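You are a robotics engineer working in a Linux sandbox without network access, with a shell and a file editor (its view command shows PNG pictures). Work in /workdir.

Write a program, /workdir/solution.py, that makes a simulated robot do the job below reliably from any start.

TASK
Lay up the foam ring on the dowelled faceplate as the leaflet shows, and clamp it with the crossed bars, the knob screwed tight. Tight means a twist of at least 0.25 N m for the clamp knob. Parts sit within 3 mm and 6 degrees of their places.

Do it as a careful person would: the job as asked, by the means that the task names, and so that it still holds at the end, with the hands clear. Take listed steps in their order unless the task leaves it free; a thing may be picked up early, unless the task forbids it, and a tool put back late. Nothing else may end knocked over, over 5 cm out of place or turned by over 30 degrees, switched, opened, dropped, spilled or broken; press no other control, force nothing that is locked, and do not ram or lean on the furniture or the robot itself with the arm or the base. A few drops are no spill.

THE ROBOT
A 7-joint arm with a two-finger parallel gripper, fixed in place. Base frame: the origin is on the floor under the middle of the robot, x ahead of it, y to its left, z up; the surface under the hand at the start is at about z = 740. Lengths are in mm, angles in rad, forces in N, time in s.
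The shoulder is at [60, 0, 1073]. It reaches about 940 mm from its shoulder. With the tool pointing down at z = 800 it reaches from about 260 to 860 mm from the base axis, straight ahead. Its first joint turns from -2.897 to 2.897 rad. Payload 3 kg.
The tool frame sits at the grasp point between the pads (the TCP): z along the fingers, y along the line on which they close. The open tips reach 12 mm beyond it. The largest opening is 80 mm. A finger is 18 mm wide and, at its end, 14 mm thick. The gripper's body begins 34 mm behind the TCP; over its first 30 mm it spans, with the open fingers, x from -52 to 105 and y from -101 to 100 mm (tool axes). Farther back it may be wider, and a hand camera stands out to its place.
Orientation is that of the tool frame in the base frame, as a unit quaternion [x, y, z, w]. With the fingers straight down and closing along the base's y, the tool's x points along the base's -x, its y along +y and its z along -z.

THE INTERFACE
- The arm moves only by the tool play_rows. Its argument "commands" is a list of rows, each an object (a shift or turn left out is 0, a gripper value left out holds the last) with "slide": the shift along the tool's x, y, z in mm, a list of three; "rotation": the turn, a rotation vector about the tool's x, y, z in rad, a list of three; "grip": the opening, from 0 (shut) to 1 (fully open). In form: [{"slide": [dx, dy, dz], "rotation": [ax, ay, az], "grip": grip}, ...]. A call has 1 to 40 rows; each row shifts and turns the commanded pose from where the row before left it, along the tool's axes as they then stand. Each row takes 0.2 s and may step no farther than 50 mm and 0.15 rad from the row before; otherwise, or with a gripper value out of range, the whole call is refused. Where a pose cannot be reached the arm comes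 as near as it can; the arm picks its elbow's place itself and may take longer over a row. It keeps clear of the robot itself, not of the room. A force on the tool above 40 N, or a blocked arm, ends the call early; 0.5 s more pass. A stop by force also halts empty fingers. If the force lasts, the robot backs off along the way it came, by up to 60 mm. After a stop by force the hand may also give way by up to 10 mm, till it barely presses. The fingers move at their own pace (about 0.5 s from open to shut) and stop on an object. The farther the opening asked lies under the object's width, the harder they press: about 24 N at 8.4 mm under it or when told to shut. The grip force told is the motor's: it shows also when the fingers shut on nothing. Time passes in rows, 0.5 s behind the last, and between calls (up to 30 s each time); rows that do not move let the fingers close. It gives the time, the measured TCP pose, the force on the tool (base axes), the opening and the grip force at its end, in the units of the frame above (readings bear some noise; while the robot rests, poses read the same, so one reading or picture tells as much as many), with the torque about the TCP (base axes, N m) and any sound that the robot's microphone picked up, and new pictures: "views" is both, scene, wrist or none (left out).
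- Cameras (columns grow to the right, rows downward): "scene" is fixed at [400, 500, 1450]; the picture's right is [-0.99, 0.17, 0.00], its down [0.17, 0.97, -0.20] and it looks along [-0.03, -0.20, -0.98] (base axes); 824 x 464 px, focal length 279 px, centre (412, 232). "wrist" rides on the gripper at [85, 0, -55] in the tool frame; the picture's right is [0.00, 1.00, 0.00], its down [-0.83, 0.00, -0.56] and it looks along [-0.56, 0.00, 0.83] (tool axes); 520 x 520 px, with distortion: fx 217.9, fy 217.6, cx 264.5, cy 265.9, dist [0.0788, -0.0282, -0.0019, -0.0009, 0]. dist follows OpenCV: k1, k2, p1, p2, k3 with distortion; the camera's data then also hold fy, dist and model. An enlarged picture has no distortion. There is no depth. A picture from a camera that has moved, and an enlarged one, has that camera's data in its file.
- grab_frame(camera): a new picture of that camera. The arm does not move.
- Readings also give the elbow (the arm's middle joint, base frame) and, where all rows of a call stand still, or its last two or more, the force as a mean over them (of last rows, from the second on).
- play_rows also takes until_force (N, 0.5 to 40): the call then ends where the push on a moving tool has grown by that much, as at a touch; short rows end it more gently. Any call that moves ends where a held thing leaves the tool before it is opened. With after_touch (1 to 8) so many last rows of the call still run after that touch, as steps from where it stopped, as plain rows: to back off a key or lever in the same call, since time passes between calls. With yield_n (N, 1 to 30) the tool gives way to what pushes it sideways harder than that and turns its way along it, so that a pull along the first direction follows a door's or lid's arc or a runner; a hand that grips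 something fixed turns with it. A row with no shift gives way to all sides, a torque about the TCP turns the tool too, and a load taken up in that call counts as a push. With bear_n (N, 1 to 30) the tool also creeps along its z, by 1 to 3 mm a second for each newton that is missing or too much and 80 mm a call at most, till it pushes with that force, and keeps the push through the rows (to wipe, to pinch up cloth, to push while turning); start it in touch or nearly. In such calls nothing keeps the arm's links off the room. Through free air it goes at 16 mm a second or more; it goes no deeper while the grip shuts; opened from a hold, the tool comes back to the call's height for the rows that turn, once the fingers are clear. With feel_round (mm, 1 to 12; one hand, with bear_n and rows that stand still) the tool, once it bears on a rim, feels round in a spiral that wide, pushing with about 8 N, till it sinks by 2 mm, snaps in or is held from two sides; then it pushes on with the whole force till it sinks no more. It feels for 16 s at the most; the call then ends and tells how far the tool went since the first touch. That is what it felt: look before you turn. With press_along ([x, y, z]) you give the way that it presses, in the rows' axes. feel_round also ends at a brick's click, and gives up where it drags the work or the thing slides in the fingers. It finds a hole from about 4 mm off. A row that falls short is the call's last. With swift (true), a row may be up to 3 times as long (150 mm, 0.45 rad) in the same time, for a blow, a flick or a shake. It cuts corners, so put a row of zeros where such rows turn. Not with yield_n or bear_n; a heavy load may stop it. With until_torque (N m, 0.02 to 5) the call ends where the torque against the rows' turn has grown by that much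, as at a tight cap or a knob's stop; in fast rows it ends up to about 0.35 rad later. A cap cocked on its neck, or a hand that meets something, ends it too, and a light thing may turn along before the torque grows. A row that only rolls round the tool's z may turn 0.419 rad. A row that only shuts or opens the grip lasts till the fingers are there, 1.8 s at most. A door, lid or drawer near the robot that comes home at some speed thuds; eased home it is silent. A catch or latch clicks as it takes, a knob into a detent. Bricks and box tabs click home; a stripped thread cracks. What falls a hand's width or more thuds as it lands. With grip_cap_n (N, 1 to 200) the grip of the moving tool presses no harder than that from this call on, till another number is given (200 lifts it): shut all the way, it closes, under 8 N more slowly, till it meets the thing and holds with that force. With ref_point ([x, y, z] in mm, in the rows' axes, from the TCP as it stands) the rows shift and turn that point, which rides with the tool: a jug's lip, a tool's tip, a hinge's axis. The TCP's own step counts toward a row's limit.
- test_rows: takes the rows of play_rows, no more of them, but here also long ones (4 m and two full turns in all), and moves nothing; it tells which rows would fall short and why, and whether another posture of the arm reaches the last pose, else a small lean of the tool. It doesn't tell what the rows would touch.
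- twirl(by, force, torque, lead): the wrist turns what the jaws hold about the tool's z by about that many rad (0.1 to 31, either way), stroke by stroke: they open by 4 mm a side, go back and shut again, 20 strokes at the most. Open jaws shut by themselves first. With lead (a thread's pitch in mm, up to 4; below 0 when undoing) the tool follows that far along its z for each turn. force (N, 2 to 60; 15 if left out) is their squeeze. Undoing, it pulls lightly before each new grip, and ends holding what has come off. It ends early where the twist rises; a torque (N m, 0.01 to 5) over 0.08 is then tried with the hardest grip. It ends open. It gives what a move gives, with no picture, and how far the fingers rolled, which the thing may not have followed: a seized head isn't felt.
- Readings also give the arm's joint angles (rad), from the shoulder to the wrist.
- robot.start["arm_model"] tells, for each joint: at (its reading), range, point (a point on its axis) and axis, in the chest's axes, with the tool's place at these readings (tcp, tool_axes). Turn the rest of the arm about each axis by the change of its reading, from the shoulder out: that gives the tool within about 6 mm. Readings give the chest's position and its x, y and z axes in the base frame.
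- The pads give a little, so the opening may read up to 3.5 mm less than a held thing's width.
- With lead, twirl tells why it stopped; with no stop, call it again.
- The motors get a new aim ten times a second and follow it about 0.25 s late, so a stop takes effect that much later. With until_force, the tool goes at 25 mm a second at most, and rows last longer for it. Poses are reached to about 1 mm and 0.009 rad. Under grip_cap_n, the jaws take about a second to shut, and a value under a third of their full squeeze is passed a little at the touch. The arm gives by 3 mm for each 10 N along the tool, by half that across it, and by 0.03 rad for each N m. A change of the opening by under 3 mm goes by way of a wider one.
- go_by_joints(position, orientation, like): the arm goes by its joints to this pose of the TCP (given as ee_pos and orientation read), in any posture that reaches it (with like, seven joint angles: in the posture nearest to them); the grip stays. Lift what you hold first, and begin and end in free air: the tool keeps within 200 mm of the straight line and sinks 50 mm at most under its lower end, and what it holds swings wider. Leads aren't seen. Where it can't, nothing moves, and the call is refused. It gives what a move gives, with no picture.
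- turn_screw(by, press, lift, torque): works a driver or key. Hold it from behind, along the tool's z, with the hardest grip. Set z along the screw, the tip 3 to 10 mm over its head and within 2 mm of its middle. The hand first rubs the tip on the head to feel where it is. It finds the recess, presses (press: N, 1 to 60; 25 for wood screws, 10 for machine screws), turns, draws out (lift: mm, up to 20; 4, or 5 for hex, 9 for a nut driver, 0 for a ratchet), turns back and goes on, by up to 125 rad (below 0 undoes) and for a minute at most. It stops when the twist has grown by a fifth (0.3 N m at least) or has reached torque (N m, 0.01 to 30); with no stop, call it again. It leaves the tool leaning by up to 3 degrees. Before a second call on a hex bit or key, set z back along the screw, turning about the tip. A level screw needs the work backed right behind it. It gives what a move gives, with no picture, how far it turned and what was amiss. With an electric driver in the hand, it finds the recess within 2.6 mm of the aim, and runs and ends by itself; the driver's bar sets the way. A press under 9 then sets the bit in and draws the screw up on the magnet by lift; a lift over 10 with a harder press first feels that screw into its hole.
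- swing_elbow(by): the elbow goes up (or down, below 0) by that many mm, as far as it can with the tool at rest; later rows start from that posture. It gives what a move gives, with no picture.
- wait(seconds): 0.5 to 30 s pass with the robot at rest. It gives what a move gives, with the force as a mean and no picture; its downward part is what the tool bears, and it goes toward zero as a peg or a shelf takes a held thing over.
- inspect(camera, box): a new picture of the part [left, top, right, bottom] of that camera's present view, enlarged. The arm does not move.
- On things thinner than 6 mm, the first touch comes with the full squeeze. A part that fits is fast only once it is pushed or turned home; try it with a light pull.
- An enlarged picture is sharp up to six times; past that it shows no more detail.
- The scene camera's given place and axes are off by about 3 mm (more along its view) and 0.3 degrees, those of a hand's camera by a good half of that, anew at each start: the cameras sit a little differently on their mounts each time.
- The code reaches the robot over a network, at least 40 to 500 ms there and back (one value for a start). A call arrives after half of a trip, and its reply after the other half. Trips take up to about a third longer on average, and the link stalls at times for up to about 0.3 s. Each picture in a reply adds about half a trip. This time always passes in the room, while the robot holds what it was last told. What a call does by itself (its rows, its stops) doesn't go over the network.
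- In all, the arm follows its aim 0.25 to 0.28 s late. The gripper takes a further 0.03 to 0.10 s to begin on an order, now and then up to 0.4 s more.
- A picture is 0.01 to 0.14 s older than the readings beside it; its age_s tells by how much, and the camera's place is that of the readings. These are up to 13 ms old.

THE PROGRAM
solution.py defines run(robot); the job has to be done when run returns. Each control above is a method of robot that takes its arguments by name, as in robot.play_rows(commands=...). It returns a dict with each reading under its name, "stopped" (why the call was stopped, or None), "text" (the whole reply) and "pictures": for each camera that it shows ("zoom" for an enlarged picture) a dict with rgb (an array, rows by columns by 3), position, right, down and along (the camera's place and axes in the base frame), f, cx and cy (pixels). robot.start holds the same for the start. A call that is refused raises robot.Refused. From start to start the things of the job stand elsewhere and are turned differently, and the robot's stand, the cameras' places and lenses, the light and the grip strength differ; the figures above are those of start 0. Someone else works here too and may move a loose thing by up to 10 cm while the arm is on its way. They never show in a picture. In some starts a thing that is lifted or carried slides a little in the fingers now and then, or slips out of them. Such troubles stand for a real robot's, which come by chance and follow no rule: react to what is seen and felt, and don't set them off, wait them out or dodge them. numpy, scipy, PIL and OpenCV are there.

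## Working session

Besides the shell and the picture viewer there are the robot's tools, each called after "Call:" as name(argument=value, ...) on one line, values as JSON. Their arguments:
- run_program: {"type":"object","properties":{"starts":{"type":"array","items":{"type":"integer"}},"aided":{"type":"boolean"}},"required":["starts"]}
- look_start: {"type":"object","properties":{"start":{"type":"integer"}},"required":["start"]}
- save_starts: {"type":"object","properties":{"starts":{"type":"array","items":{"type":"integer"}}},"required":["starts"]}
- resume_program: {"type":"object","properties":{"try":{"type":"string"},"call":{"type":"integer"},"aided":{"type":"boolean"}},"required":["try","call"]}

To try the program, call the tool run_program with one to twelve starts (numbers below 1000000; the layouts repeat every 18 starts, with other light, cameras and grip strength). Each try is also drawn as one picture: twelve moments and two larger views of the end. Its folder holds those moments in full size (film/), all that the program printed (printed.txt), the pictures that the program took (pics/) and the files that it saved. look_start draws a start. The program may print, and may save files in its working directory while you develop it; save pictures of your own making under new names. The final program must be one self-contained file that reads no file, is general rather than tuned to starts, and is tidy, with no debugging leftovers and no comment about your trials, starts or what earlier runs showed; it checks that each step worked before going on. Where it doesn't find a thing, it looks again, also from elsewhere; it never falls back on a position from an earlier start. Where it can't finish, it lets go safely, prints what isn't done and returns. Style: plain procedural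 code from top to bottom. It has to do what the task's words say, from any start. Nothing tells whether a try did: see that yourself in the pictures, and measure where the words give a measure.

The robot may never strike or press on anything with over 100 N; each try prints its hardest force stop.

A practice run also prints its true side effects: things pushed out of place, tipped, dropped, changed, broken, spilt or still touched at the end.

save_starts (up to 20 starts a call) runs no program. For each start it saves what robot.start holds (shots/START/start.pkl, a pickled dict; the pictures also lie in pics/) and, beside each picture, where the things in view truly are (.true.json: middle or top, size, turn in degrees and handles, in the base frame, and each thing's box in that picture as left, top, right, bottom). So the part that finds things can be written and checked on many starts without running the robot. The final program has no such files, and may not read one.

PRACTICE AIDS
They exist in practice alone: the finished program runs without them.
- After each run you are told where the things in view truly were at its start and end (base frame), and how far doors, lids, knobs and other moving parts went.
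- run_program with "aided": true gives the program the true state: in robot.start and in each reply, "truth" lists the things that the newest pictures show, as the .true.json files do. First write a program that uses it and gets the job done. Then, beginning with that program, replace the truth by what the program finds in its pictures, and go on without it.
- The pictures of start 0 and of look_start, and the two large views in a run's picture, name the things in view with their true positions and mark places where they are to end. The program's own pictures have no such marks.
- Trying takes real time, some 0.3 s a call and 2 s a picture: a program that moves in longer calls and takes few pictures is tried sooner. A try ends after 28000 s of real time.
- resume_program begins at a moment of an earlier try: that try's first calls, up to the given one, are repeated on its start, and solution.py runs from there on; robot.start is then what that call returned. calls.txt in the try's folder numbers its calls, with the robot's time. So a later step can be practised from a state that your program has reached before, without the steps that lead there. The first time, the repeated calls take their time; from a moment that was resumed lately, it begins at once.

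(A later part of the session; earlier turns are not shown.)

```bash
cd /workdir; cat src/a_kit.py src/b_arm.py
```

```text
"""Lay up the foam ring on the dowelled faceplate and clamp it, in the leaflet's order.

The hand's camera measures the plate and the parts by fitting their edges. Each part is then measured again from
near, picked up, measured in the fingers, lowered over its pins by touch and checked on its seat. A part that
slips out is looked for and, if it has toppled, stood up again.

Lengths are in mm, angles in rad. A pose is a 4x4 matrix in the base frame. A part's own frame lies in its top
face, z up: at its hole, or for a foam segment at the centre of the ring, with x through the segment's middle.
"""
import itertools

import cv2
import numpy as np
from scipy import ndimage
from scipy.spatial import KDTree
from scipy.spatial.transform import Rotation

# ---------------------------------------------------------------- the kit and the robot

STEPS = ['prop'] + ['green'] * 4 + ['cream'] * 4 + ['pink'] * 4 + ['plain', 'blue', 'washer', 'knob']
SEGMENTS = {'green': (109.0, 30.0), 'cream': (105.0, 15.0), 'pink': (101.0, 30.0)}    # outer radius, holes' degrees
ROUNDS = {'prop': 17.0, 'washer': 16.0, 'knob': 22.0}                                 # outer radius
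BARS = ('plain', 'blue')
HEIGHT = dict(prop=75.0, green=25.0, cream=25.0, pink=25.0, plain=20.0, blue=20.0, washer=10.0, knob=28.0,
              plate=21.0)
SEAT = dict(prop=75.0, green=25.0, cream=50.0, pink=75.0, plain=95.0, blue=95.0, washer=105.0, knob=133.0)
RING_INNER, SEGMENT_HOLE, STUD_HOLE, KNOB_HUB, KNOB_STAR = 63.1, 4.8, 5.8, 11.0, 16.0
BAR_HALF_LENGTH, BAR_HALF_WIDTH, NOTCH_HALF = 100.0, 17.0, 17.9
PLATE_RADIUS, PLATE_HEIGHT, DOWEL_HEIGHT, STUD_HEIGHT = 120.0, 21.0, 90.0, 122.5
LEAFLET_HALF, LEAFLET_SLOPE = 214.0, 0.42
DOWEL_ANGLES = np.radians([quarter + side for quarter in (0, 90, 180, 270) for side in (-15, 15)])
DOWELS = 84.1 * np.c_[np.cos(DOWEL_ANGLES), np.sin(DOWEL_ANGLES)]
GRASP_HEIGHT = dict(prop=-7.0, green=-3.0, cream=-3.0, pink=-3.0, plain=-2.0, blue=-2.0, washer=3.5, knob=-6.0)
PITCHES = (0.0, -0.12, 0.12, -0.25, 0.25, 0.4)
SIDE_PITCHES = (-0.2, -0.3, -0.4, 0.8, 0.88, -0.1, 0.0, 0.7, 0.6, 0.15, 0.3, 0.45)
STEADY = dict(prop=0.22, washer=0.6, knob=0.3)      # tilt from which a part rocks upright by itself
APPROACH_GAP, RELEASE_GAP, HOVER = 13.0, 8.0, 42.0
NUDGES = ((0, 0), (0.9, 0.5), (-0.9, -0.5), (-0.5, 0.9), (0.5, -0.9))
THREAD_PITCH, KNOB_TORQUE = 1.5, 0.45

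# Hue (degrees) and range of saturation in the plane of log(R/G), log(B/G), against the grey of the table.
COLOURS = dict(green=(-160, 0.18, 2.0), cream=(-70, 0.10, 0.42), pink=(-5, 0.18, 0.9), blue=(135, 0.22, 3.0),
               plain=(-58, 0.30, 1.3), prop=(-58, 0.30, 1.3), plate=(-33, 0.35, 1.5))
# How far to each side of an expected edge the picture is searched, round by round of a fit.
WIDE_SPANS, SPANS, FINE_SPANS = (20, 10, 5, 2, 1), (5, 3, 2, 1.2, 0.8), (3, 2, 1.2, 0.8)

TABLE_GUESS = 740.0
SHOULDER = np.array([60.0, 0.0, 1073.0])
WRIST_NEAR, WRIST_FAR = 222.0, 709.0        # usable distances from the shoulder to the wrist
YAW_RANGE = (-1.75, 3.3)                    # usable yaw of the tool against the arm's direction
CAMERA_PLACE = np.array([85.0, 0.0, -55.0])
CAMERA_AXES = np.array([[0.0, 1.0, 0.0], [-0.827, 0.0, -0.562], [-0.562, 0.0, 0.827]])
# Where the hand looks at the plate from: the wrist's turn, its pitch, the distance and how far aside.
CHECK_STANDS = ((0.0, 0.3, 215, 0), (2.0, 0.0, 215, 0))
PLATE_STANDS = ((0.0, 0.5, 235, 0), (-1.3, 0.0, 165, 60), (-0.3, 0.0, 165, -70), (0.6, 0.15, 290, 100),
                (1.4, -0.15, 235, -80), (2.0, 0.0, 165, 70), (2.9, 0.0, 175, -40))
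UP = np.array([0.0, 0.0, 1.0])

job = {}    # what is known of the arm, the table and the parts


# ---------------------------------------------------------------- poses

def pose(place=(0, 0, 0), turn=(0, 0, 0)):
    matrix = np.eye(4)
    matrix[:3, :3] = cv2.Rodrigues(np.array(turn, float))[0]
    matrix[:3, 3] = place
    return matrix


def flat(x, y, z, yaw=0.0):
    return pose((x, y, z), (0, 0, yaw))


def tool_down(place, yaw, pitch=0.0):
    """Fingers down, the camera behind them as seen along yaw; a positive pitch swings the tips backward."""
    return flat(*place, yaw) @ pose(turn=(0, np.pi + pitch, 0))


def shifted(matrix, shift):
    return pose(shift) @ matrix


def raised(matrix, height):
    return shifted(matrix, (0, 0, height))


def at_height(matrix, z):
    return raised(matrix, z - matrix[2, 3])


def inverse(matrix):
    return np.linalg.inv(matrix)


def apply(matrix, points):
    return np.asarray(points, float) @ matrix[:3, :3].T + matrix[:3, 3]


def turn_of(matrix):
    return Rotation.from_matrix(matrix[:3, :3]).as_rotvec()


def angle_between(a, b):
    return np.linalg.norm(turn_of(inverse(a) @ b))


def yaw_of(matrix):
    return np.arctan2(matrix[1, 0], matrix[0, 0])


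def lean_of(matrix):
    return np.arccos(min(1.0, abs(matrix[2, 2])))


def backed(tool, distance):
    """The tool drawn back from a grasp, as straight up as the pads' plane allows."""
    way = UP - tool[2, 1] * tool[:3, 1]
    return shifted(tool, distance * way / np.linalg.norm(way))


def direction(angle):
    return np.array([np.cos(angle), np.sin(angle), 0.0])


def polar(place):
    x, y = np.asarray(place[:2]) - SHOULDER[:2]
    return np.hypot(x, y), np.arctan2(y, x)


def lean_and_yaw(tool):
    """Splits the tool's orientation into its lean from straight down and its yaw, unwound as the wrist has it."""
    axis = np.cross(-UP, tool[:3, 2])
    lean = axis / max(np.linalg.norm(axis), 1e-9) * np.arccos(np.clip(-tool[2, 2], -1, 1))
    upright = pose(turn=-lean) @ tool
    neutral = polar(tool[:3, 3])[1] + np.mean(YAW_RANGE)
    yaw = np.arctan2(-upright[1, 0], -upright[0, 0])
    return lean, neutral + (yaw - neutral + np.pi) % (2 * np.pi) - np.pi


def wrist_turn(tool):
    return lean_and_yaw(tool)[1] - polar(tool[:3, 3])[1]


def wrist_of(tool):
    """The middle of the wrist, and that of the forearm's end, which stands out beside it."""
    behind = tool[:3, 3] - 207.0 * tool[:3, 2]
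    inward = SHOULDER - behind - (SHOULDER - behind) @ tool[:3, 2] * tool[:3, 2]
    x, y, _ = inward @ tool[:3, :3] / np.linalg.norm(inward)
    return apply(tool, [(88 * x, 88 * y, -207), (88 * x - 85 * y, 88 * y + 85 * x, -207)])


def in_reach(tool, spare=0.0):
    return (WRIST_NEAR + spare < np.linalg.norm(wrist_of(tool)[0] - SHOULDER) < WRIST_FAR - spare
            and YAW_RANGE[0] + spare / 100 < wrist_turn(tool) < YAW_RANGE[1] - spare / 100)


# ---------------------------------------------------------------- shapes

def own_middle(kind):
    """The middle of the part's top face, in its own frame."""
    return np.array([0.92 * (SEGMENTS[kind][0] + RING_INNER) / 2 if kind in SEGMENTS else 0.0, 0.0, 0.0])


def middle(kind, where):
    return apply(where, own_middle(kind))


def beyond_both(a, b):
    """Signed distance from a corner whose two faces lie at the signed distances a and b."""
    return np.hypot(np.maximum(a, 0), np.maximum(b, 0)) + np.minimum(np.maximum(a, b), 0)


def outline_distance(kind, x, y):
    """Signed distance from the part's outline as seen from above, in its own frame."""
    if kind in SEGMENTS:
        radius = np.hypot(x, y)
        a, b = np.maximum(radius - SEGMENTS[kind][0], RING_INNER - radius), (np.abs(y) - x) * np.sqrt(0.5)
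    elif kind in BARS:
        a, b = np.abs(x) - BAR_HALF_LENGTH, np.abs(y) - BAR_HALF_WIDTH
    else:
        return np.hypot(x, y) - ROUNDS.get(kind, PLATE_RADIUS)
    return beyond_both(a, b)


def solid_distance(kind, where, points):
    x, y, z = apply(inverse(where), points).T
    return beyond_both(outline_distance(kind, x, y), np.maximum(z, -z - HEIGHT[kind]))


def arc_edge(centre, radius, count, span=np.pi, outward=1, cap=1):
    """Edge samples, one to a row: point, tangent, normal of the side face, normal of the top or bottom face.

    A sample without the last lies on a round side and shows only in outline."""
    angles = np.linspace(-span, span, count, endpoint=span < np.pi)
    radial = np.c_[np.cos(angles), np.sin(angles), np.zeros(count)]
    return np.c_[centre + radius * radial, np.cross(UP, radial), outward * radial, np.tile(cap * UP, (count, 1))]


def line_edge(start, end, count, side, cap=1):
    tangent = np.subtract(end, start) / np.linalg.norm(np.subtract(end, start))
    return np.c_[np.linspace(start, end, count), np.tile(np.r_[tangent, side, cap * UP], (count, 1))]


def hole_edge(centre, radius, cap=1):
    return arc_edge(centre, radius, 20, outward=0, cap=cap)


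def side_edges(radius, top, bottom, count):
    sides = [direction(angle) for angle in np.arange(48) * np.pi / 24]
    return [line_edge(radius * side - top * UP, radius * side - bottom * UP, count, side, 0) for side in sides]


def segment_edges(kind):
    outer, holes = SEGMENTS[kind]
    edges = []
    for z, cap in ((0.0, 1), (-HEIGHT[kind], -1)):
        edges += [arc_edge((0, 0, z), outer, 36, 0.74, 1, cap), arc_edge((0, 0, z), RING_INNER, 24, 0.72, -1, cap)]
        for side in (-1, 1):
            along, out = direction(side * np.pi / 4), direction(side * 3 * np.pi / 4)
            origin = z * UP - 0.5 * out
            edges.append(line_edge(origin + (RING_INNER + 3) * along, origin + (outer - 3) * along, 14, out, cap))
            edges.append(hole_edge(z * UP + np.hypot(*DOWELS[0]) * direction(side * np.radians(holes)),
                                   SEGMENT_HOLE, cap))
    return edges


def bar_edges(kind):
    length, width, notched = BAR_HALF_LENGTH, BAR_HALF_WIDTH, 1 if kind == 'plain' else -1
    edges = []
    for z, cap in ((0.0, 1), (-HEIGHT[kind], -1)):
        floor = -HEIGHT[kind] / 2 if cap == notched else z
        edges.append(hole_edge((0, 0, floor), STUD_HOLE, cap))
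        for s in (-1, 1):
            edges += [line_edge((e * 21, s * width, z), (e * 97, s * width, z), 16, (0, s, 0), cap) for e in (-1, 1)]
            edges.append(line_edge((-14, s * width, floor), (14, s * width, floor), 6, (0, s, 0), cap))
            edges.append(line_edge((s * length, -14, z), (s * length, 14, z), 14, (s, 0, 0), cap))
            if cap == notched:
                edges.append(line_edge((s * NOTCH_HALF, -14, z), (s * NOTCH_HALF, 14, z), 10, (-s, 0, 0), cap))
    return edges


def round_edges(kind):
    radius, depth = ROUNDS[kind], KNOB_STAR if kind == 'knob' else HEIGHT[kind]
    hole = 5.3 if kind == 'knob' else STUD_HOLE
    edges = [arc_edge((0, 0, 0), radius, 48), hole_edge((0, 0, 0), hole),
             arc_edge((0, 0, -depth), radius, 48, cap=-1), hole_edge((0, 0, -HEIGHT[kind]), hole, -1)]
    if kind == 'knob':
        edges.append(arc_edge((0, 0, -HEIGHT[kind]), KNOB_HUB, 32, outward=0, cap=-1))
        edges += side_edges(radius - 0.5, 3, depth - 3, 6) + side_edges(KNOB_HUB, depth + 3, HEIGHT[kind] - 2, 5)
    if kind == 'prop':
        edges += side_edges(radius, 4, depth - 4, 14)
    return edges


EDGES = {kind: np.vstack(segment_edges(kind)) for kind in SEGMENTS}
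EDGES.update({kind: np.vstack(bar_edges(kind)) for kind in BARS})
EDGES.update({kind: np.vstack(round_edges(kind)) for kind in ROUNDS})
EDGES['rim'] = arc_edge((0, 0, 0), PLATE_RADIUS, 90)
EDGES['tips'] = np.vstack([arc_edge((x, y, DOWEL_HEIGHT), 2.1, 12) for x, y in DOWELS])
EDGES['plate'] = np.vstack([EDGES['rim'], EDGES['tips'], arc_edge((0, 0, STUD_HEIGHT), 4.0, 16)])


def face_points(kind):
    """Points all over the part's top face and along its edges."""
    x, y = np.mgrid[-120:121:8, -120:121:8].reshape(2, -1)
    inside = outline_distance(kind, x, y) < 0
    return np.vstack([np.c_[x, y, 0 * x][inside], EDGES[kind][:, :3]])


POINTS = {kind: face_points(kind) for kind in EDGES if kind in HEIGHT}
PINS = [(x, y, 4.0, DOWEL_HEIGHT) for x, y in DOWELS] + [(0.0, 0.0, 5.0, STUD_HEIGHT)]
POINTS['plate'] = np.vstack([face_points('rim')] + [arc_edge((x, y, z), radius, 8)[:, :3] for x, y, radius, top in PINS
                                                     for z in np.linspace(10, top, 12)])
POINTS['leaflet'] = np.array([(LEAFLET_SLOPE * up, side, up) for up in range(0, 290, 10)
                              for side in np.linspace(-LEAFLET_HALF - 10, LEAFLET_HALF + 10, 45)])

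# Boxes round the hand, in the tool's frame: body, its swell, the box at its back, camera, bracket, wrist.
HAND_BOXES = [((-22, -103, -100), (22, 103, -34)), ((-32, -70, -100), (32, 70, -50)), ((-53, -35, -100), (0, 35, -55)),
              ((72, -16, -80), (108, 16, -40)), ((0, -8, -100), (85, 8, -66)), ((-65, -90, -190), (65, 90, -105))]


def finger_boxes(opening):
    boxes = []
    for inner, outer, near, far in ((0, 14, -8, 12), (4, 21, -21, -8), (4, 27, -34, -21)):
        inner, outer = inner + opening / 2, outer + opening / 2
        boxes += [((-9, inner, near), (9, outer, far)), ((-9, -outer, near), (9, -inner, far))]
    return boxes


def corners(low, high):
    return np.array(list(itertools.product(*zip(low, high))), float)


HAND_CORNERS = np.vstack([corners(*box) for box in HAND_BOXES])


# ---------------------------------------------------------------- what lies where

def apart(kind, a, b):
    """The farthest that a point of the part lies apart in these two poses."""
    points = np.array([(0, 0, 0), (0, 0, -HEIGHT[kind])]) if kind in ROUNDS else EDGES[kind][::7, :3]
    return np.linalg.norm(apply(a, points) - apply(b, points), axis=1).max()


def tilt_of(kind, where):
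    """How far the part is from upright; all but the knob and the bars are alike both ways up."""
    return np.arccos(np.clip(where[2, 2], -1, 1)) if kind in BARS + ('knob',) else lean_of(where)


def is_toppled(kind, where):
    return tilt_of(kind, where) > (0.3 if kind in ROUNDS else 0.7)


def above_table(kind, where):
    return apply(where, POINTS[kind])[:, 2].min() - job['table']


def is_plain_upright(kind, where):
    return tilt_of(kind, where) < 0.01 and above_table(kind, where) < 1


def is_over_plate(place, margin):
    return np.linalg.norm(place[:2] - job['plate'][:2, 3]) < PLATE_RADIUS + margin


def placed_parts():
    return [(kind, job['plate'] @ seat) for kind, seat in job['placed']]


def solids_near(place, but=None):
    """The plate, the parts on it and the loose parts round this place, as (kind, pose)."""
    solids = [(part['kind'], part['pose']) for part in job['parts'] if part is not but]
    solids += placed_parts() + [('plate', job['plate'])]
    return [(kind, where) for kind, where in solids if solid_distance(kind, where, [place])[0] < 130]


def steps_left():
    return STEPS[len(job['placed']):]


def kinds_left():
    return list(dict.fromkeys(steps_left()))


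def missing_kinds():
    found = [part['kind'] for part in job['parts']]
    return [kind for kind in kinds_left() if found.count(kind) < steps_left().count(kind)]


def is_lost(kind):
    """Tells whether the part that is due has been found once and is now missing."""
    return job['stretch'] is not None and kind == steps_left()[0] and kind in missing_kinds()


def forget(part):
    job['parts'] = [other for other in job['parts'] if other is not part]


def within_table(place):
    """How far the place lies inside the stretch of the table over which the kit was laid out."""
    return cv2.pointPolygonTest(job['stretch'], tuple(place[:2]), True)


# ---------------------------------------------------------------- the arm

def tool_now():
    reading = job['reading']
    return pose(reading['ee_pos'], Rotation.from_quat(reading['orientation']).as_rotvec())


def is_at(aim, slack):
    return np.linalg.norm(tool_now()[:3, 3] - aim[:3, 3]) < slack and angle_between(tool_now(), aim) < slack / 200


def note(reading, aim=None, trust=0.0):
    """Takes in a reply and tells whether the arm got to the aim.

    The arm wanders about its aim, more so in fast moves. The pose from which the next rows count is therefore moved
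    toward the measured one only by the share trust."""
    job['reading'] = reading
    expected = aim is not None and not reading['stopped']
    if expected and not is_at(aim, 5):
        job['reading'] = job['robot'].wait(seconds=1.5)
    arrived = expected and is_at(aim, 11)
    job['aim'] = tool_now()
    if arrived:
        job['aim'] = shifted(job['aim'], (1 - trust) * (aim[:3, 3] - job['aim'][:3, 3]))
    return arrived


def rows_between(start, end, step):
    turn = turn_of(inverse(start) @ end)
    shift = end[:3, 3] - start[:3, 3]
    count = int(max(1, np.ceil(np.linalg.norm(shift) / step), np.ceil(np.linalg.norm(turn) / 0.14)))
    axes = [(start @ pose(turn=turn * i / count))[:3, :3] for i in range(count)]
    return [{'slide': (a.T @ shift / count).tolist(), 'rotation': (turn / count).tolist()} for a in axes]


def follow(path, step=45.0, opening=None, **options):
    """Moves the tool through the poses of the path. Tells whether it got to the last one."""
    rows, aims = [], []
    aim = job['aim']
    for end in path:
        for row in rows_between(aim, end, step):
            aim = aim @ pose(row['slide'], row['rotation'])
            rows.append(row)
            aims.append(aim)
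    if opening is not None:
        rows[0]['grip'] = min(opening / 80.0, 1.0)
    for first in range(0, len(rows), 40):
        reply = job['robot'].play_rows(commands=rows[first:first + 40], **options)
        if not note(reply, aims[first:first + 40][-1], 0.5 if step < 4 else 0.15):
            return False
    return True


def set_grip(opening):
    note(job['robot'].play_rows(commands=[{'grip': min(opening / 80.0, 1.0)}]), job['aim'])
    return job['reading']['opening']


def level_path(start, end):
    """Straight from pose to pose, round the zone too near the shoulder, the wrist turning within its range."""
    (lean_a, yaw_a), (lean_b, yaw_b) = lean_and_yaw(start), lean_and_yaw(end)
    nearest = min(polar(start[:3, 3])[0], polar(end[:3, 3])[0], 360.0)
    count = int(max(1, np.ceil(np.linalg.norm(end[:3, 3] - start[:3, 3]) / 38), np.ceil(abs(yaw_b - yaw_a) / 0.125),
                    np.ceil(np.linalg.norm(lean_b - lean_a) / 0.06)))
    path = []
    for share in np.arange(1, count + 1) / count:
        place = start[:3, 3] + share * (end[:3, 3] - start[:3, 3])
        radius, azimuth = polar(place)
        place = place + max(0.0, nearest - radius) * direction(azimuth)
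        lean, yaw = lean_a + share * (lean_b - lean_a), yaw_a + share * (yaw_b - yaw_a)
        path.append(pose(place, lean) @ tool_down((0, 0, 0), yaw))
    return path


def travel_height(hanging=15.0):
    return job['table'] + PLATE_HEIGHT + STUD_HEIGHT + hanging + 25.0


def go_to(target, hanging=15.0, opening=None):
    """Up, across above the stud with what hangs under the tool, and down to the target, where it settles."""
    start, height = job['aim'], travel_height(hanging)
    if np.linalg.norm(target[:2, 3] - start[:2, 3]) < 25 and angle_between(start, target) < 0.3:
        return follow([target] * 3, opening=opening)
    if start[2, 3] < height - 5 and not follow([at_height(start, height)]):
        return False
    path = level_path(job['aim'], at_height(target, max(height, target[2, 3])))
    return follow(path + [path[-1]] + [target] * 4, opening=opening)
```

```bash
cd /workdir; cat src/f_act.py
```

```text
# ---------------------------------------------------------------- picking up

def creep(target, step, force):
    """Moves slowly to the target, but stops at a touch of that force. Tells whether it got there."""
    return follow([target], step, until_force=force)


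def other_readings(part):
    """The poses that would have looked much like the part's own from where it was last seen."""
    kind, where, eye = part['kind'], part['pose'], part['seen_from']
    own = POINTS[kind].mean(0)
    place = apply(where, own)
    poses = [turned_over(eye, where)] if kind == 'knob' else []
    if not is_plain_upright(kind, where):
        poses += [shifted(where, along_ray(eye, place, place[2] + rise) - place) for rise in (-24, -16, -8, 8, 16, 24)]
        poses.append(flat(*along_ray(eye, place, job['table'] + HEIGHT[kind] + own[2]), yaw_of(where)) @ pose(-own))
    return poses


def look_closely(part):
    """Measures the part from where the hand is. If it is no longer there, looks round for it."""
    kind = part['kind']
    view = take_view(surroundings(kind, part['pose'], 25))
    view['solids'] = solids_near(middle(kind, part['pose']), part)
    others = [fit_lying(view, kind, guess, (9,) + SPANS) for guess in other_readings(part)]
    fits = [(where, met - 0.03) for where, met in others if could_rest(kind, where)]
    where, met = max(fits + [fit_lying(view, kind, part['pose'])], key=lambda fit: fit[1])
    if met > 0.55 and looks_right(view, kind, colour_map(view, kind, job['grey']), where, 0.5):
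        part.update(pose=where, seen_from=eye_of(view))
        return True
    distrust(part)
    return False


def distrust(part):
    """Takes the part's pose for a mistake and looks for the part again."""
    forget(part)
    job['mirages'].append(part['pose'])
    search_near(middle(part['kind'], part['pose']))


def search_near(place):
    update_parts(look_over(place, 330), place, 280)


def slide(part, shift, tool):
    """Draws the part along the table under the light touch of the shut fingers."""
    before = part['pose']
    if not go_to(raised(tool, HOVER), opening=0):
        part['failures'] += 1
        return
    if not look_closely(part) or apart(part['kind'], before, part['pose']) > 5:
        return
    if creep(raised(tool, 5), 4.0, 4) and not creep(raised(tool, -5), 1.0, 3):
        pressed = raised(job['aim'], -1.0)
        follow([pressed, shifted(pressed, shift)], 5.0, until_force=14)
    follow([raised(tool_now(), HOVER)])
    part['pose'] = shifted(part['pose'], (tool_now()[:3, 3] - tool[:3, 3]) * (1, 1, 0))
    search_near(middle(part['kind'], part['pose']))


def slide_free(part):
    """Slides the part toward where it can be picked. Tells whether there was a way to try."""
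    plan = plan_slide(part)
    if plan is not None:
        slide(part, *plan)
    return plan is not None


def descend(tool):
    return creep(backed(tool, 22), 4.0, 6) and creep(backed(tool, 3), 3.0, 6) and creep(tool, 1.5, 6)


def has_slipped():
    return 'left the tool' in (job['reading']['stopped'] or '')


def is_holding(kind):
    return abs(job['reading']['opening'] - grip_width(kind)) < 4.5 and not has_slipped()


def first_hold(part, tool):
    """How the part sits in the fingers while it still lies there. Notes by how much fit_held misjudges its distance."""
    kind, now = part['kind'], inverse(tool_now())
    held = shifted(now @ part['pose'], (0, -apply(now, tool[:3, 3])[1], 0))
    view, job['misjudged'] = take_view(), np.zeros(3)
    where, met = fit_shape(view, kind, tool_now() @ held, (1.5, 1.5, 0, 0, 0, 0.03), (2, 1.2, 0.8, 0.6))
    if met > 0.7 and tilt_of(kind, where) < 0.01:
        held = now @ where
        seen = fit_held(view, kind, held)
        if seen is not None and apart(kind, seen, held) < 6:
            job['misjudged'] = middle(kind, seen) - middle(kind, held)
    return held


def pick(part, grasp):
    """Takes up the part. Gives its pose in the tool's frame, or None."""
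    kind, opening = part['kind'], grip_width(part['kind']) + APPROACH_GAP
    before = part['pose']
    if not go_to(backed(before @ grasp, HOVER), opening=opening):
        part['failures'] += 1
        return None
    if not look_closely(part) or apart(kind, before, part['pose']) > 3:
        return None
    tool = part['pose'] @ grasp
    if descend(tool):
        set_grip(0)
        if is_holding(kind):
            forget(part)
            job['carried'] = (part, inverse(grasp))
            return first_hold(part, tool)
        set_grip(opening)
    part['failures'] += 0.5
    follow([backed(tool_now(), HOVER)])
    search_near(middle(kind, part['pose']))
    return None


def let_go(kind):
    job['carried'] = None
    set_grip(grip_width(kind) + RELEASE_GAP)
    follow([raised(job['aim'], 20)], 10.0)
    follow([raised(job['aim'], 45)] * 3)


def set_down(kind, tools):
    """Sets the held part on the table, in the first of these poses that the tool reaches. Gives where it let go."""
    for tool in tools:
        if go_to(raised(tool, HOVER), hanging=HEIGHT[kind]):
            if creep(raised(tool, 8), 4.0, 4):
                creep(raised(tool, -4), 1.0, 3)
            break
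        if not is_holding(kind):
            break
    tool = tool_now()
    let_go(kind)
    return tool


def stand_up(part):
    """Stands a toppled round part up, or lays it where there is room for that. Tells whether there was a way to try."""
    kind, spots = part['kind'], free_spots(part)
    if kind not in ROUNDS or not is_toppled(kind, part['pose']):
        return False
    plan = plan_righting(part, part['pose'], spots) or plan_moving(part, spots)
    held = None if plan is None else pick(part, plan[0])
    if held is not None:
        part['pose'] = set_down(kind, [plan[1], part['pose'] @ plan[0]]) @ held
        job['parts'].append(part)
        search_near(middle(kind, part['pose']))
    return plan is not None


# ---------------------------------------------------------------- laying on

def entry_height(kind):
    """How far above its seat the part is when its hole meets the pin's tip."""
    depth = HEIGHT[kind] / 2 if kind == 'blue' else HEIGHT[kind]
    return (DOWEL_HEIGHT if kind in SEGMENTS else STUD_HEIGHT) + depth - SEAT[kind]


def release_height(kind, tool):
    """How far above its seat the part must be let go, since the hand cannot pass the stud."""
    points = stack_points()
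    for height in np.arange(0.5, entry_height(kind)):
        if hand_clearance(raised(tool, height), grip_width(kind) + RELEASE_GAP, points) > 2:
            return height
    return entry_height(kind)


def slid_poses(kind, held):
    """The poses that the part may have slid to between the pads."""
    for along, down, pitch in itertools.product(range(-16, 17, 4), (-4, 0, 4, 8, 12), (0, -0.1, 0.1, -0.22, 0.22)):
        if kind in SEGMENTS:
            yield pose((0, 0, down), (0, pitch, 0)) @ held @ flat(0, 0, 0, along / 85)
        else:
            yield pose((along, 0, down), (0, pitch, 0)) @ held


def fit_held(view, kind, held):
    """How the part sits in the fingers, or None if the picture doesn't show it there."""
    tool, view = shifted(tool_now(), tool_now()[:3, :3] @ job['misjudged']), dict(view, solids=[])
    leeway, spans = (2, 2, 1, 0.02, 0.02, 0.03), FINE_SPANS + (0.6,)
    where, met = fit_shape(view, kind, tool @ held, leeway, spans)
    if met < 0.8 or apart(kind, where, tool @ held) > 4:
        rough = [fit_shape(view, kind, tool @ slid, (3, 3, 3, 0.05, 0.05, 0.05), (3, 1.5))
                 for slid in slid_poses(kind, held)]
        for guess, _ in sorted(rough, key=lambda fit: -fit[1])[:8]:
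            other, other_met = fit_shape(view, kind, guess, leeway, spans[1:])
            if other_met > met + 0.02:
                where, met = other, other_met
    return inverse(tool) @ where if met > 0.6 else None


def plate_in_place(view):
    """Tells whether the picture shows the plate where it is held to be, and follows a slight shift."""
    where, met = fit_shape(view, 'plate', job['plate'], (3, 3, 0, 0, 0, 0.03), FINE_SPANS)
    if met > 0.55 and apart('plate', where, job['plate']) > 1.2:
        job['plate'] = where
    return met > 0.4


def tool_at_seat(seat, held):
    return job['plate'] @ seat @ inverse(held)


def line_up(kind, tool, held):
    """Brings the held part's middle just over its pins, by short steps that each correct the last."""
    point = middle(kind, held)
    for height in (9, 5, 3, 2.2, 1.6, 2.2, 1.6, 2.2):
        if not creep(raised(tool, entry_height(kind) + height), 3.0, 5):
            return False
        if height < 4 and np.linalg.norm((apply(tool_now(), point) - apply(tool, point))[:2]) < 0.45:
            break
    return True


def lower_onto_pins(kind, tool, outward):
    """Lowers the held part over its pins, feeling round where it sticks. Tells whether it may now be let go."""
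    entry, end = tool[2, 3] + entry_height(kind), tool[2, 3] + release_height(kind, tool)
    for nudge in NUDGES:
        way = shifted(tool, (*nudge, 0))
        if any(nudge):
            follow([raised(job['aim'], 2), at_height(way, job['aim'][2, 3] + 2)], 2.0)
        if tool_now()[2, 3] > entry - 4:
            creep(at_height(way, entry - 6), 1.5, 4)
        if tool_now()[2, 3] < entry - 4 and is_holding(kind):
            creep(at_height(shifted(way, outward), end), 2.0, 6)
        if tool_now()[2, 3] < end + 3 or not is_holding(kind):
            break
    return tool_now()[2, 3] < end + 3 and is_holding(kind)


def set_on_thread(tool):
    creep(raised(job['aim'], -14), 1.0, 3)
    return tool_now()[2, 3] < tool[2, 3] + entry_height('knob') - 2


def turn_knob():
    """Turns the knob down its thread. Tells whether the twist rose to the torque asked for."""
    for _ in range(6):
        reply = job['robot'].twirl(by=25, force=15, torque=KNOB_TORQUE, lead=THREAD_PITCH)
        note(reply)
        if reply['stopped']:
            return 'torque' in reply['stopped']
    return False


def reach_knob(seat):
    """Brings the open fingers round the knob that stands on the stud. Tells whether that worked."""
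    view = take_view(surroundings('knob', job['plate'] @ seat, 30))
    fits = [fit_shape(view, 'knob', raised(job['plate'] @ seat, z), (1, 1, 3, 0, 0, 0)) for z in range(0, 17, 4)]
    where, met = max(fits, key=lambda fit: fit[1])
    tool = tool_down(where[:3, 3] + GRASP_HEIGHT['knob'] * UP, polar(where[:3, 3])[1] + np.mean(YAW_RANGE))
    return met > 0.55 and go_to(raised(tool, HOVER), opening=grip_width('knob') + APPROACH_GAP) and descend(tool)


def screw_tight(seat):
    """Screws the knob down, taking a new grip if need be. Tells whether it is tight and stands on the washer."""
    job['carried'] = None
    for _ in range(3):
        if not is_holding('knob') and not reach_knob(seat):
            return False
        tight = turn_knob()
        let_go('knob')
        if tight and is_seated('knob', seat):
            return True
    return False


def sits_well(kind, held):
    """Tells whether the part is held so that it can be laid on, and the knob so that it can be turned."""
    if kind == 'knob':
        return np.linalg.norm(apply(held, (0, 0, -14))[:2]) < 2.0 and lean_of(held) < 0.04
    return True


def bring_onto_pins(kind, held, seat):
    """Carries the held part to its seat. Gives how it is held, and whether it is on its pins, ready to be let go."""
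    for _ in range(5):
        above = raised(tool_at_seat(seat, held), entry_height(kind) + (16 if kind in SEGMENTS else 26))
        if not go_to(above, hanging=HEIGHT[kind]) or not is_holding(kind):
            break
        view = take_view()
        measured = fit_held(view, kind, held)
        if measured is None:
            break
        moved, held = apart(kind, measured, held), measured
        view['solids'].append((kind, tool_now() @ held))
        if not plate_in_place(view) or not sits_well(kind, held):
            break
        if moved > 5:
            continue
        outward = (job['plate'] @ seat)[:3, 0] * (kind in SEGMENTS)
        tool = shifted(tool_at_seat(seat, held), 0.2 * outward)
        if line_up(kind, tool, held):
            if set_on_thread(tool) if kind == 'knob' else lower_onto_pins(kind, tool, 0.8 * outward):
                return held, True
        if not is_holding(kind):
            break
        follow([at_height(job['aim'], above[2, 3])], 10.0)
    return held, False


def put_back(part, held):
    set_down(part['kind'], [part['pose'] @ inverse(held)])


def ease_outward(kind, seat, side, hung, depth):
    """Presses lightly on a segment and draws it outward on its dowels, beside one that hangs over that seat."""
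    where, height = job['plate'] @ seat, 40 if hung is seat else 0
    angles = (0.52 * side, 0.6 * side, 0.0) if kind == 'cream' else (0.0,)
    spots = apply(where, [(SEGMENTS[kind][0] - 12) * direction(angle) for angle in angles])
    points = np.vstack([stack_points()] + [apply(raised(job['plate'] @ hung, 25), POINTS[kind])] * (hung is not seat))
    tool = plan_press(spots, yaw_of(where), height * UP, points[points[:, 2] > where[2, 3] + 5])
    if tool is None or not go_to(raised(tool, height + 12), opening=0):
        return
    creep(raised(tool, -4), 1.5, 2.5)
    pressed, outward = raised(job['aim'], -depth), 4 * where[:3, 0]
    follow([pressed, shifted(pressed, outward), shifted(pressed, outward + 8 * UP)], 1.5)
    follow([at_height(tool, job['plate'][2, 3] + 165)] * 3)


def settle(kind, seat):
    """Frees a segment that hangs on a neighbour's edge or sticks on the way down. Tells whether it then sits."""
    neighbours = [other for name, other in job['placed'] if name == kind and angle_between(seat, other) < 2]
    for side, depth in ((1, 1.5), (-1, 2.5), (1, 3.5), (-1, 3.5)):
        for other in neighbours:
            ease_outward(kind, other, np.sign(yaw_of(inverse(other) @ seat)), seat, depth)
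        ease_outward(kind, seat, side, seat, depth)
        if is_seated(kind, seat):
            return True
    return False


def seen_on_seat(kind, seat):
    view = take_view()
    plate_in_place(dict(view, solids=view['solids'] + [(kind, job['plate'] @ seat)]))
    where, met = fit_shape(view, kind, job['plate'] @ seat, (0.7, 0.7, 2, 0.015, 0.015, 0.015), FINE_SPANS)
    off = np.linalg.norm(middle(kind, where) - middle(kind, job['plate'] @ seat))
    return met > 0.55 and off < 3.0 and apart(kind, where, job['plate'] @ seat) < 5


def is_seated(kind, seat):
    """Tells whether the part is seen on its seat, from where the hand is or else from elsewhere."""
    if seen_on_seat(kind, seat):
        return True
    for stand in CHECK_STANDS:
        go_to(plate_stand(job['plate'], *stand), opening=80)
        if seen_on_seat(kind, seat):
            return True
    return False


def finish_seating(kind, seat):
    """Leaves the part that is on its pins in its final place. Tells whether that worked."""
    if kind == 'knob':
        return screw_tight(seat)
    return is_seated(kind, seat) or kind in SEGMENTS and settle(kind, seat)


def fetch(kind):
    """Takes up a part of this kind, after sliding one free if need be. Gives (part, its seat, how it is held)."""
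    for _ in range(14):
        if kind in missing_kinds():
            survey(lambda: kind not in missing_kinds())
        parts = [part for part in job['parts'] if part['kind'] == kind]
        parts = [part for part in parts if is_over_plate(middle(kind, part['pose']), 0)] or parts
        plans = [plan for plan in ((*plan_pick(part), part) for part in parts) if plan[1] is not None]
        if plans:
            _, grasp, part = max(plans, key=lambda plan: plan[0])
            held = pick(part, grasp)
            if held is not None:
                return part, seat_for(kind, part['pose'], grasp), held
        elif not any(stand_up(part) or slide_free(part) for part in parts):
            doubtful = [part for part in parts if not is_plain_upright(kind, part['pose'])]
            if not doubtful:
                break
            distrust(doubtful[0])
    return None, None, None


def fell_on_pins(kind, seat):
    """Tells whether a part that is no longer in the fingers is seen on its pins."""
    go_to(plate_stand(job['plate'], *CHECK_STANDS[0]), opening=80)
    view = take_view(surroundings('plate', job['plate'], 20))
    heights = np.arange(0, entry_height(kind), 4.0)
    fits = [fit_shape(view, kind, raised(job['plate'] @ seat, z), (1, 1, 3, 0.05, 0.05, 0.02), FINE_SPANS)
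            for z in heights]
    return max(met for _, met in fits) > 0.65


def do_step(kind):
    """Lays one part of this kind on the plate. Tells whether it sits there."""
    for _ in range(5):
        part, seat, held = fetch(kind)
        if part is None:
            return False
        held, on_pins = bring_onto_pins(kind, held, seat)
        place = tool_now()[:3, 3]
        if on_pins:
            if kind != 'knob':
                let_go(kind)
        elif is_holding(kind):
            put_back(part, held)
        else:
            let_go(kind)
            on_pins = fell_on_pins(kind, seat)
        if on_pins:
            if not finish_seating(kind, seat):
                return False
            job['placed'].append((kind, seat))
            return True
        if not follow_plate():
            return False
        search_near(place)
        search_near(middle(kind, part['pose']))
    return False


def look_round():
    """Finds the plate, the leaflet and the parts. Tells whether the work can begin."""
    if not locate_plate():
        return False
    survey(lambda: job['leaflet'] is not None and not missing_kinds())
    if job['leaflet'] is None:
        return False
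    points = apply(inverse(job['leaflet']), everything_but(None))
    low, high = points.min(0), points.max(0) * (0, 1, 0)
    job['stretch'] = cv2.convexHull(apply(job['leaflet'], corners(low, high))[:, :2].astype(np.float32))
    return True


def run(robot):
    job.update(robot=robot, table=TABLE_GUESS, mount=np.eye(4), leaflet=None, stretch=None, parts=[], placed=[],
               mirages=[], carried=None)
    note(robot.start)
    try:
        if look_round():
            while steps_left() and do_step(steps_left()[0]):
                pass
    except robot.Refused as refusal:
        print('A call was refused:', refusal)
        if job['carried']:
            put_back(*job['carried'])
    follow([at_height(job['aim'], max(job['aim'][2, 3], travel_height(60)))])
    print('Not done: ' + ', '.join(steps_left()) if steps_left() else 'The ring is laid up and clamped tight.')
```

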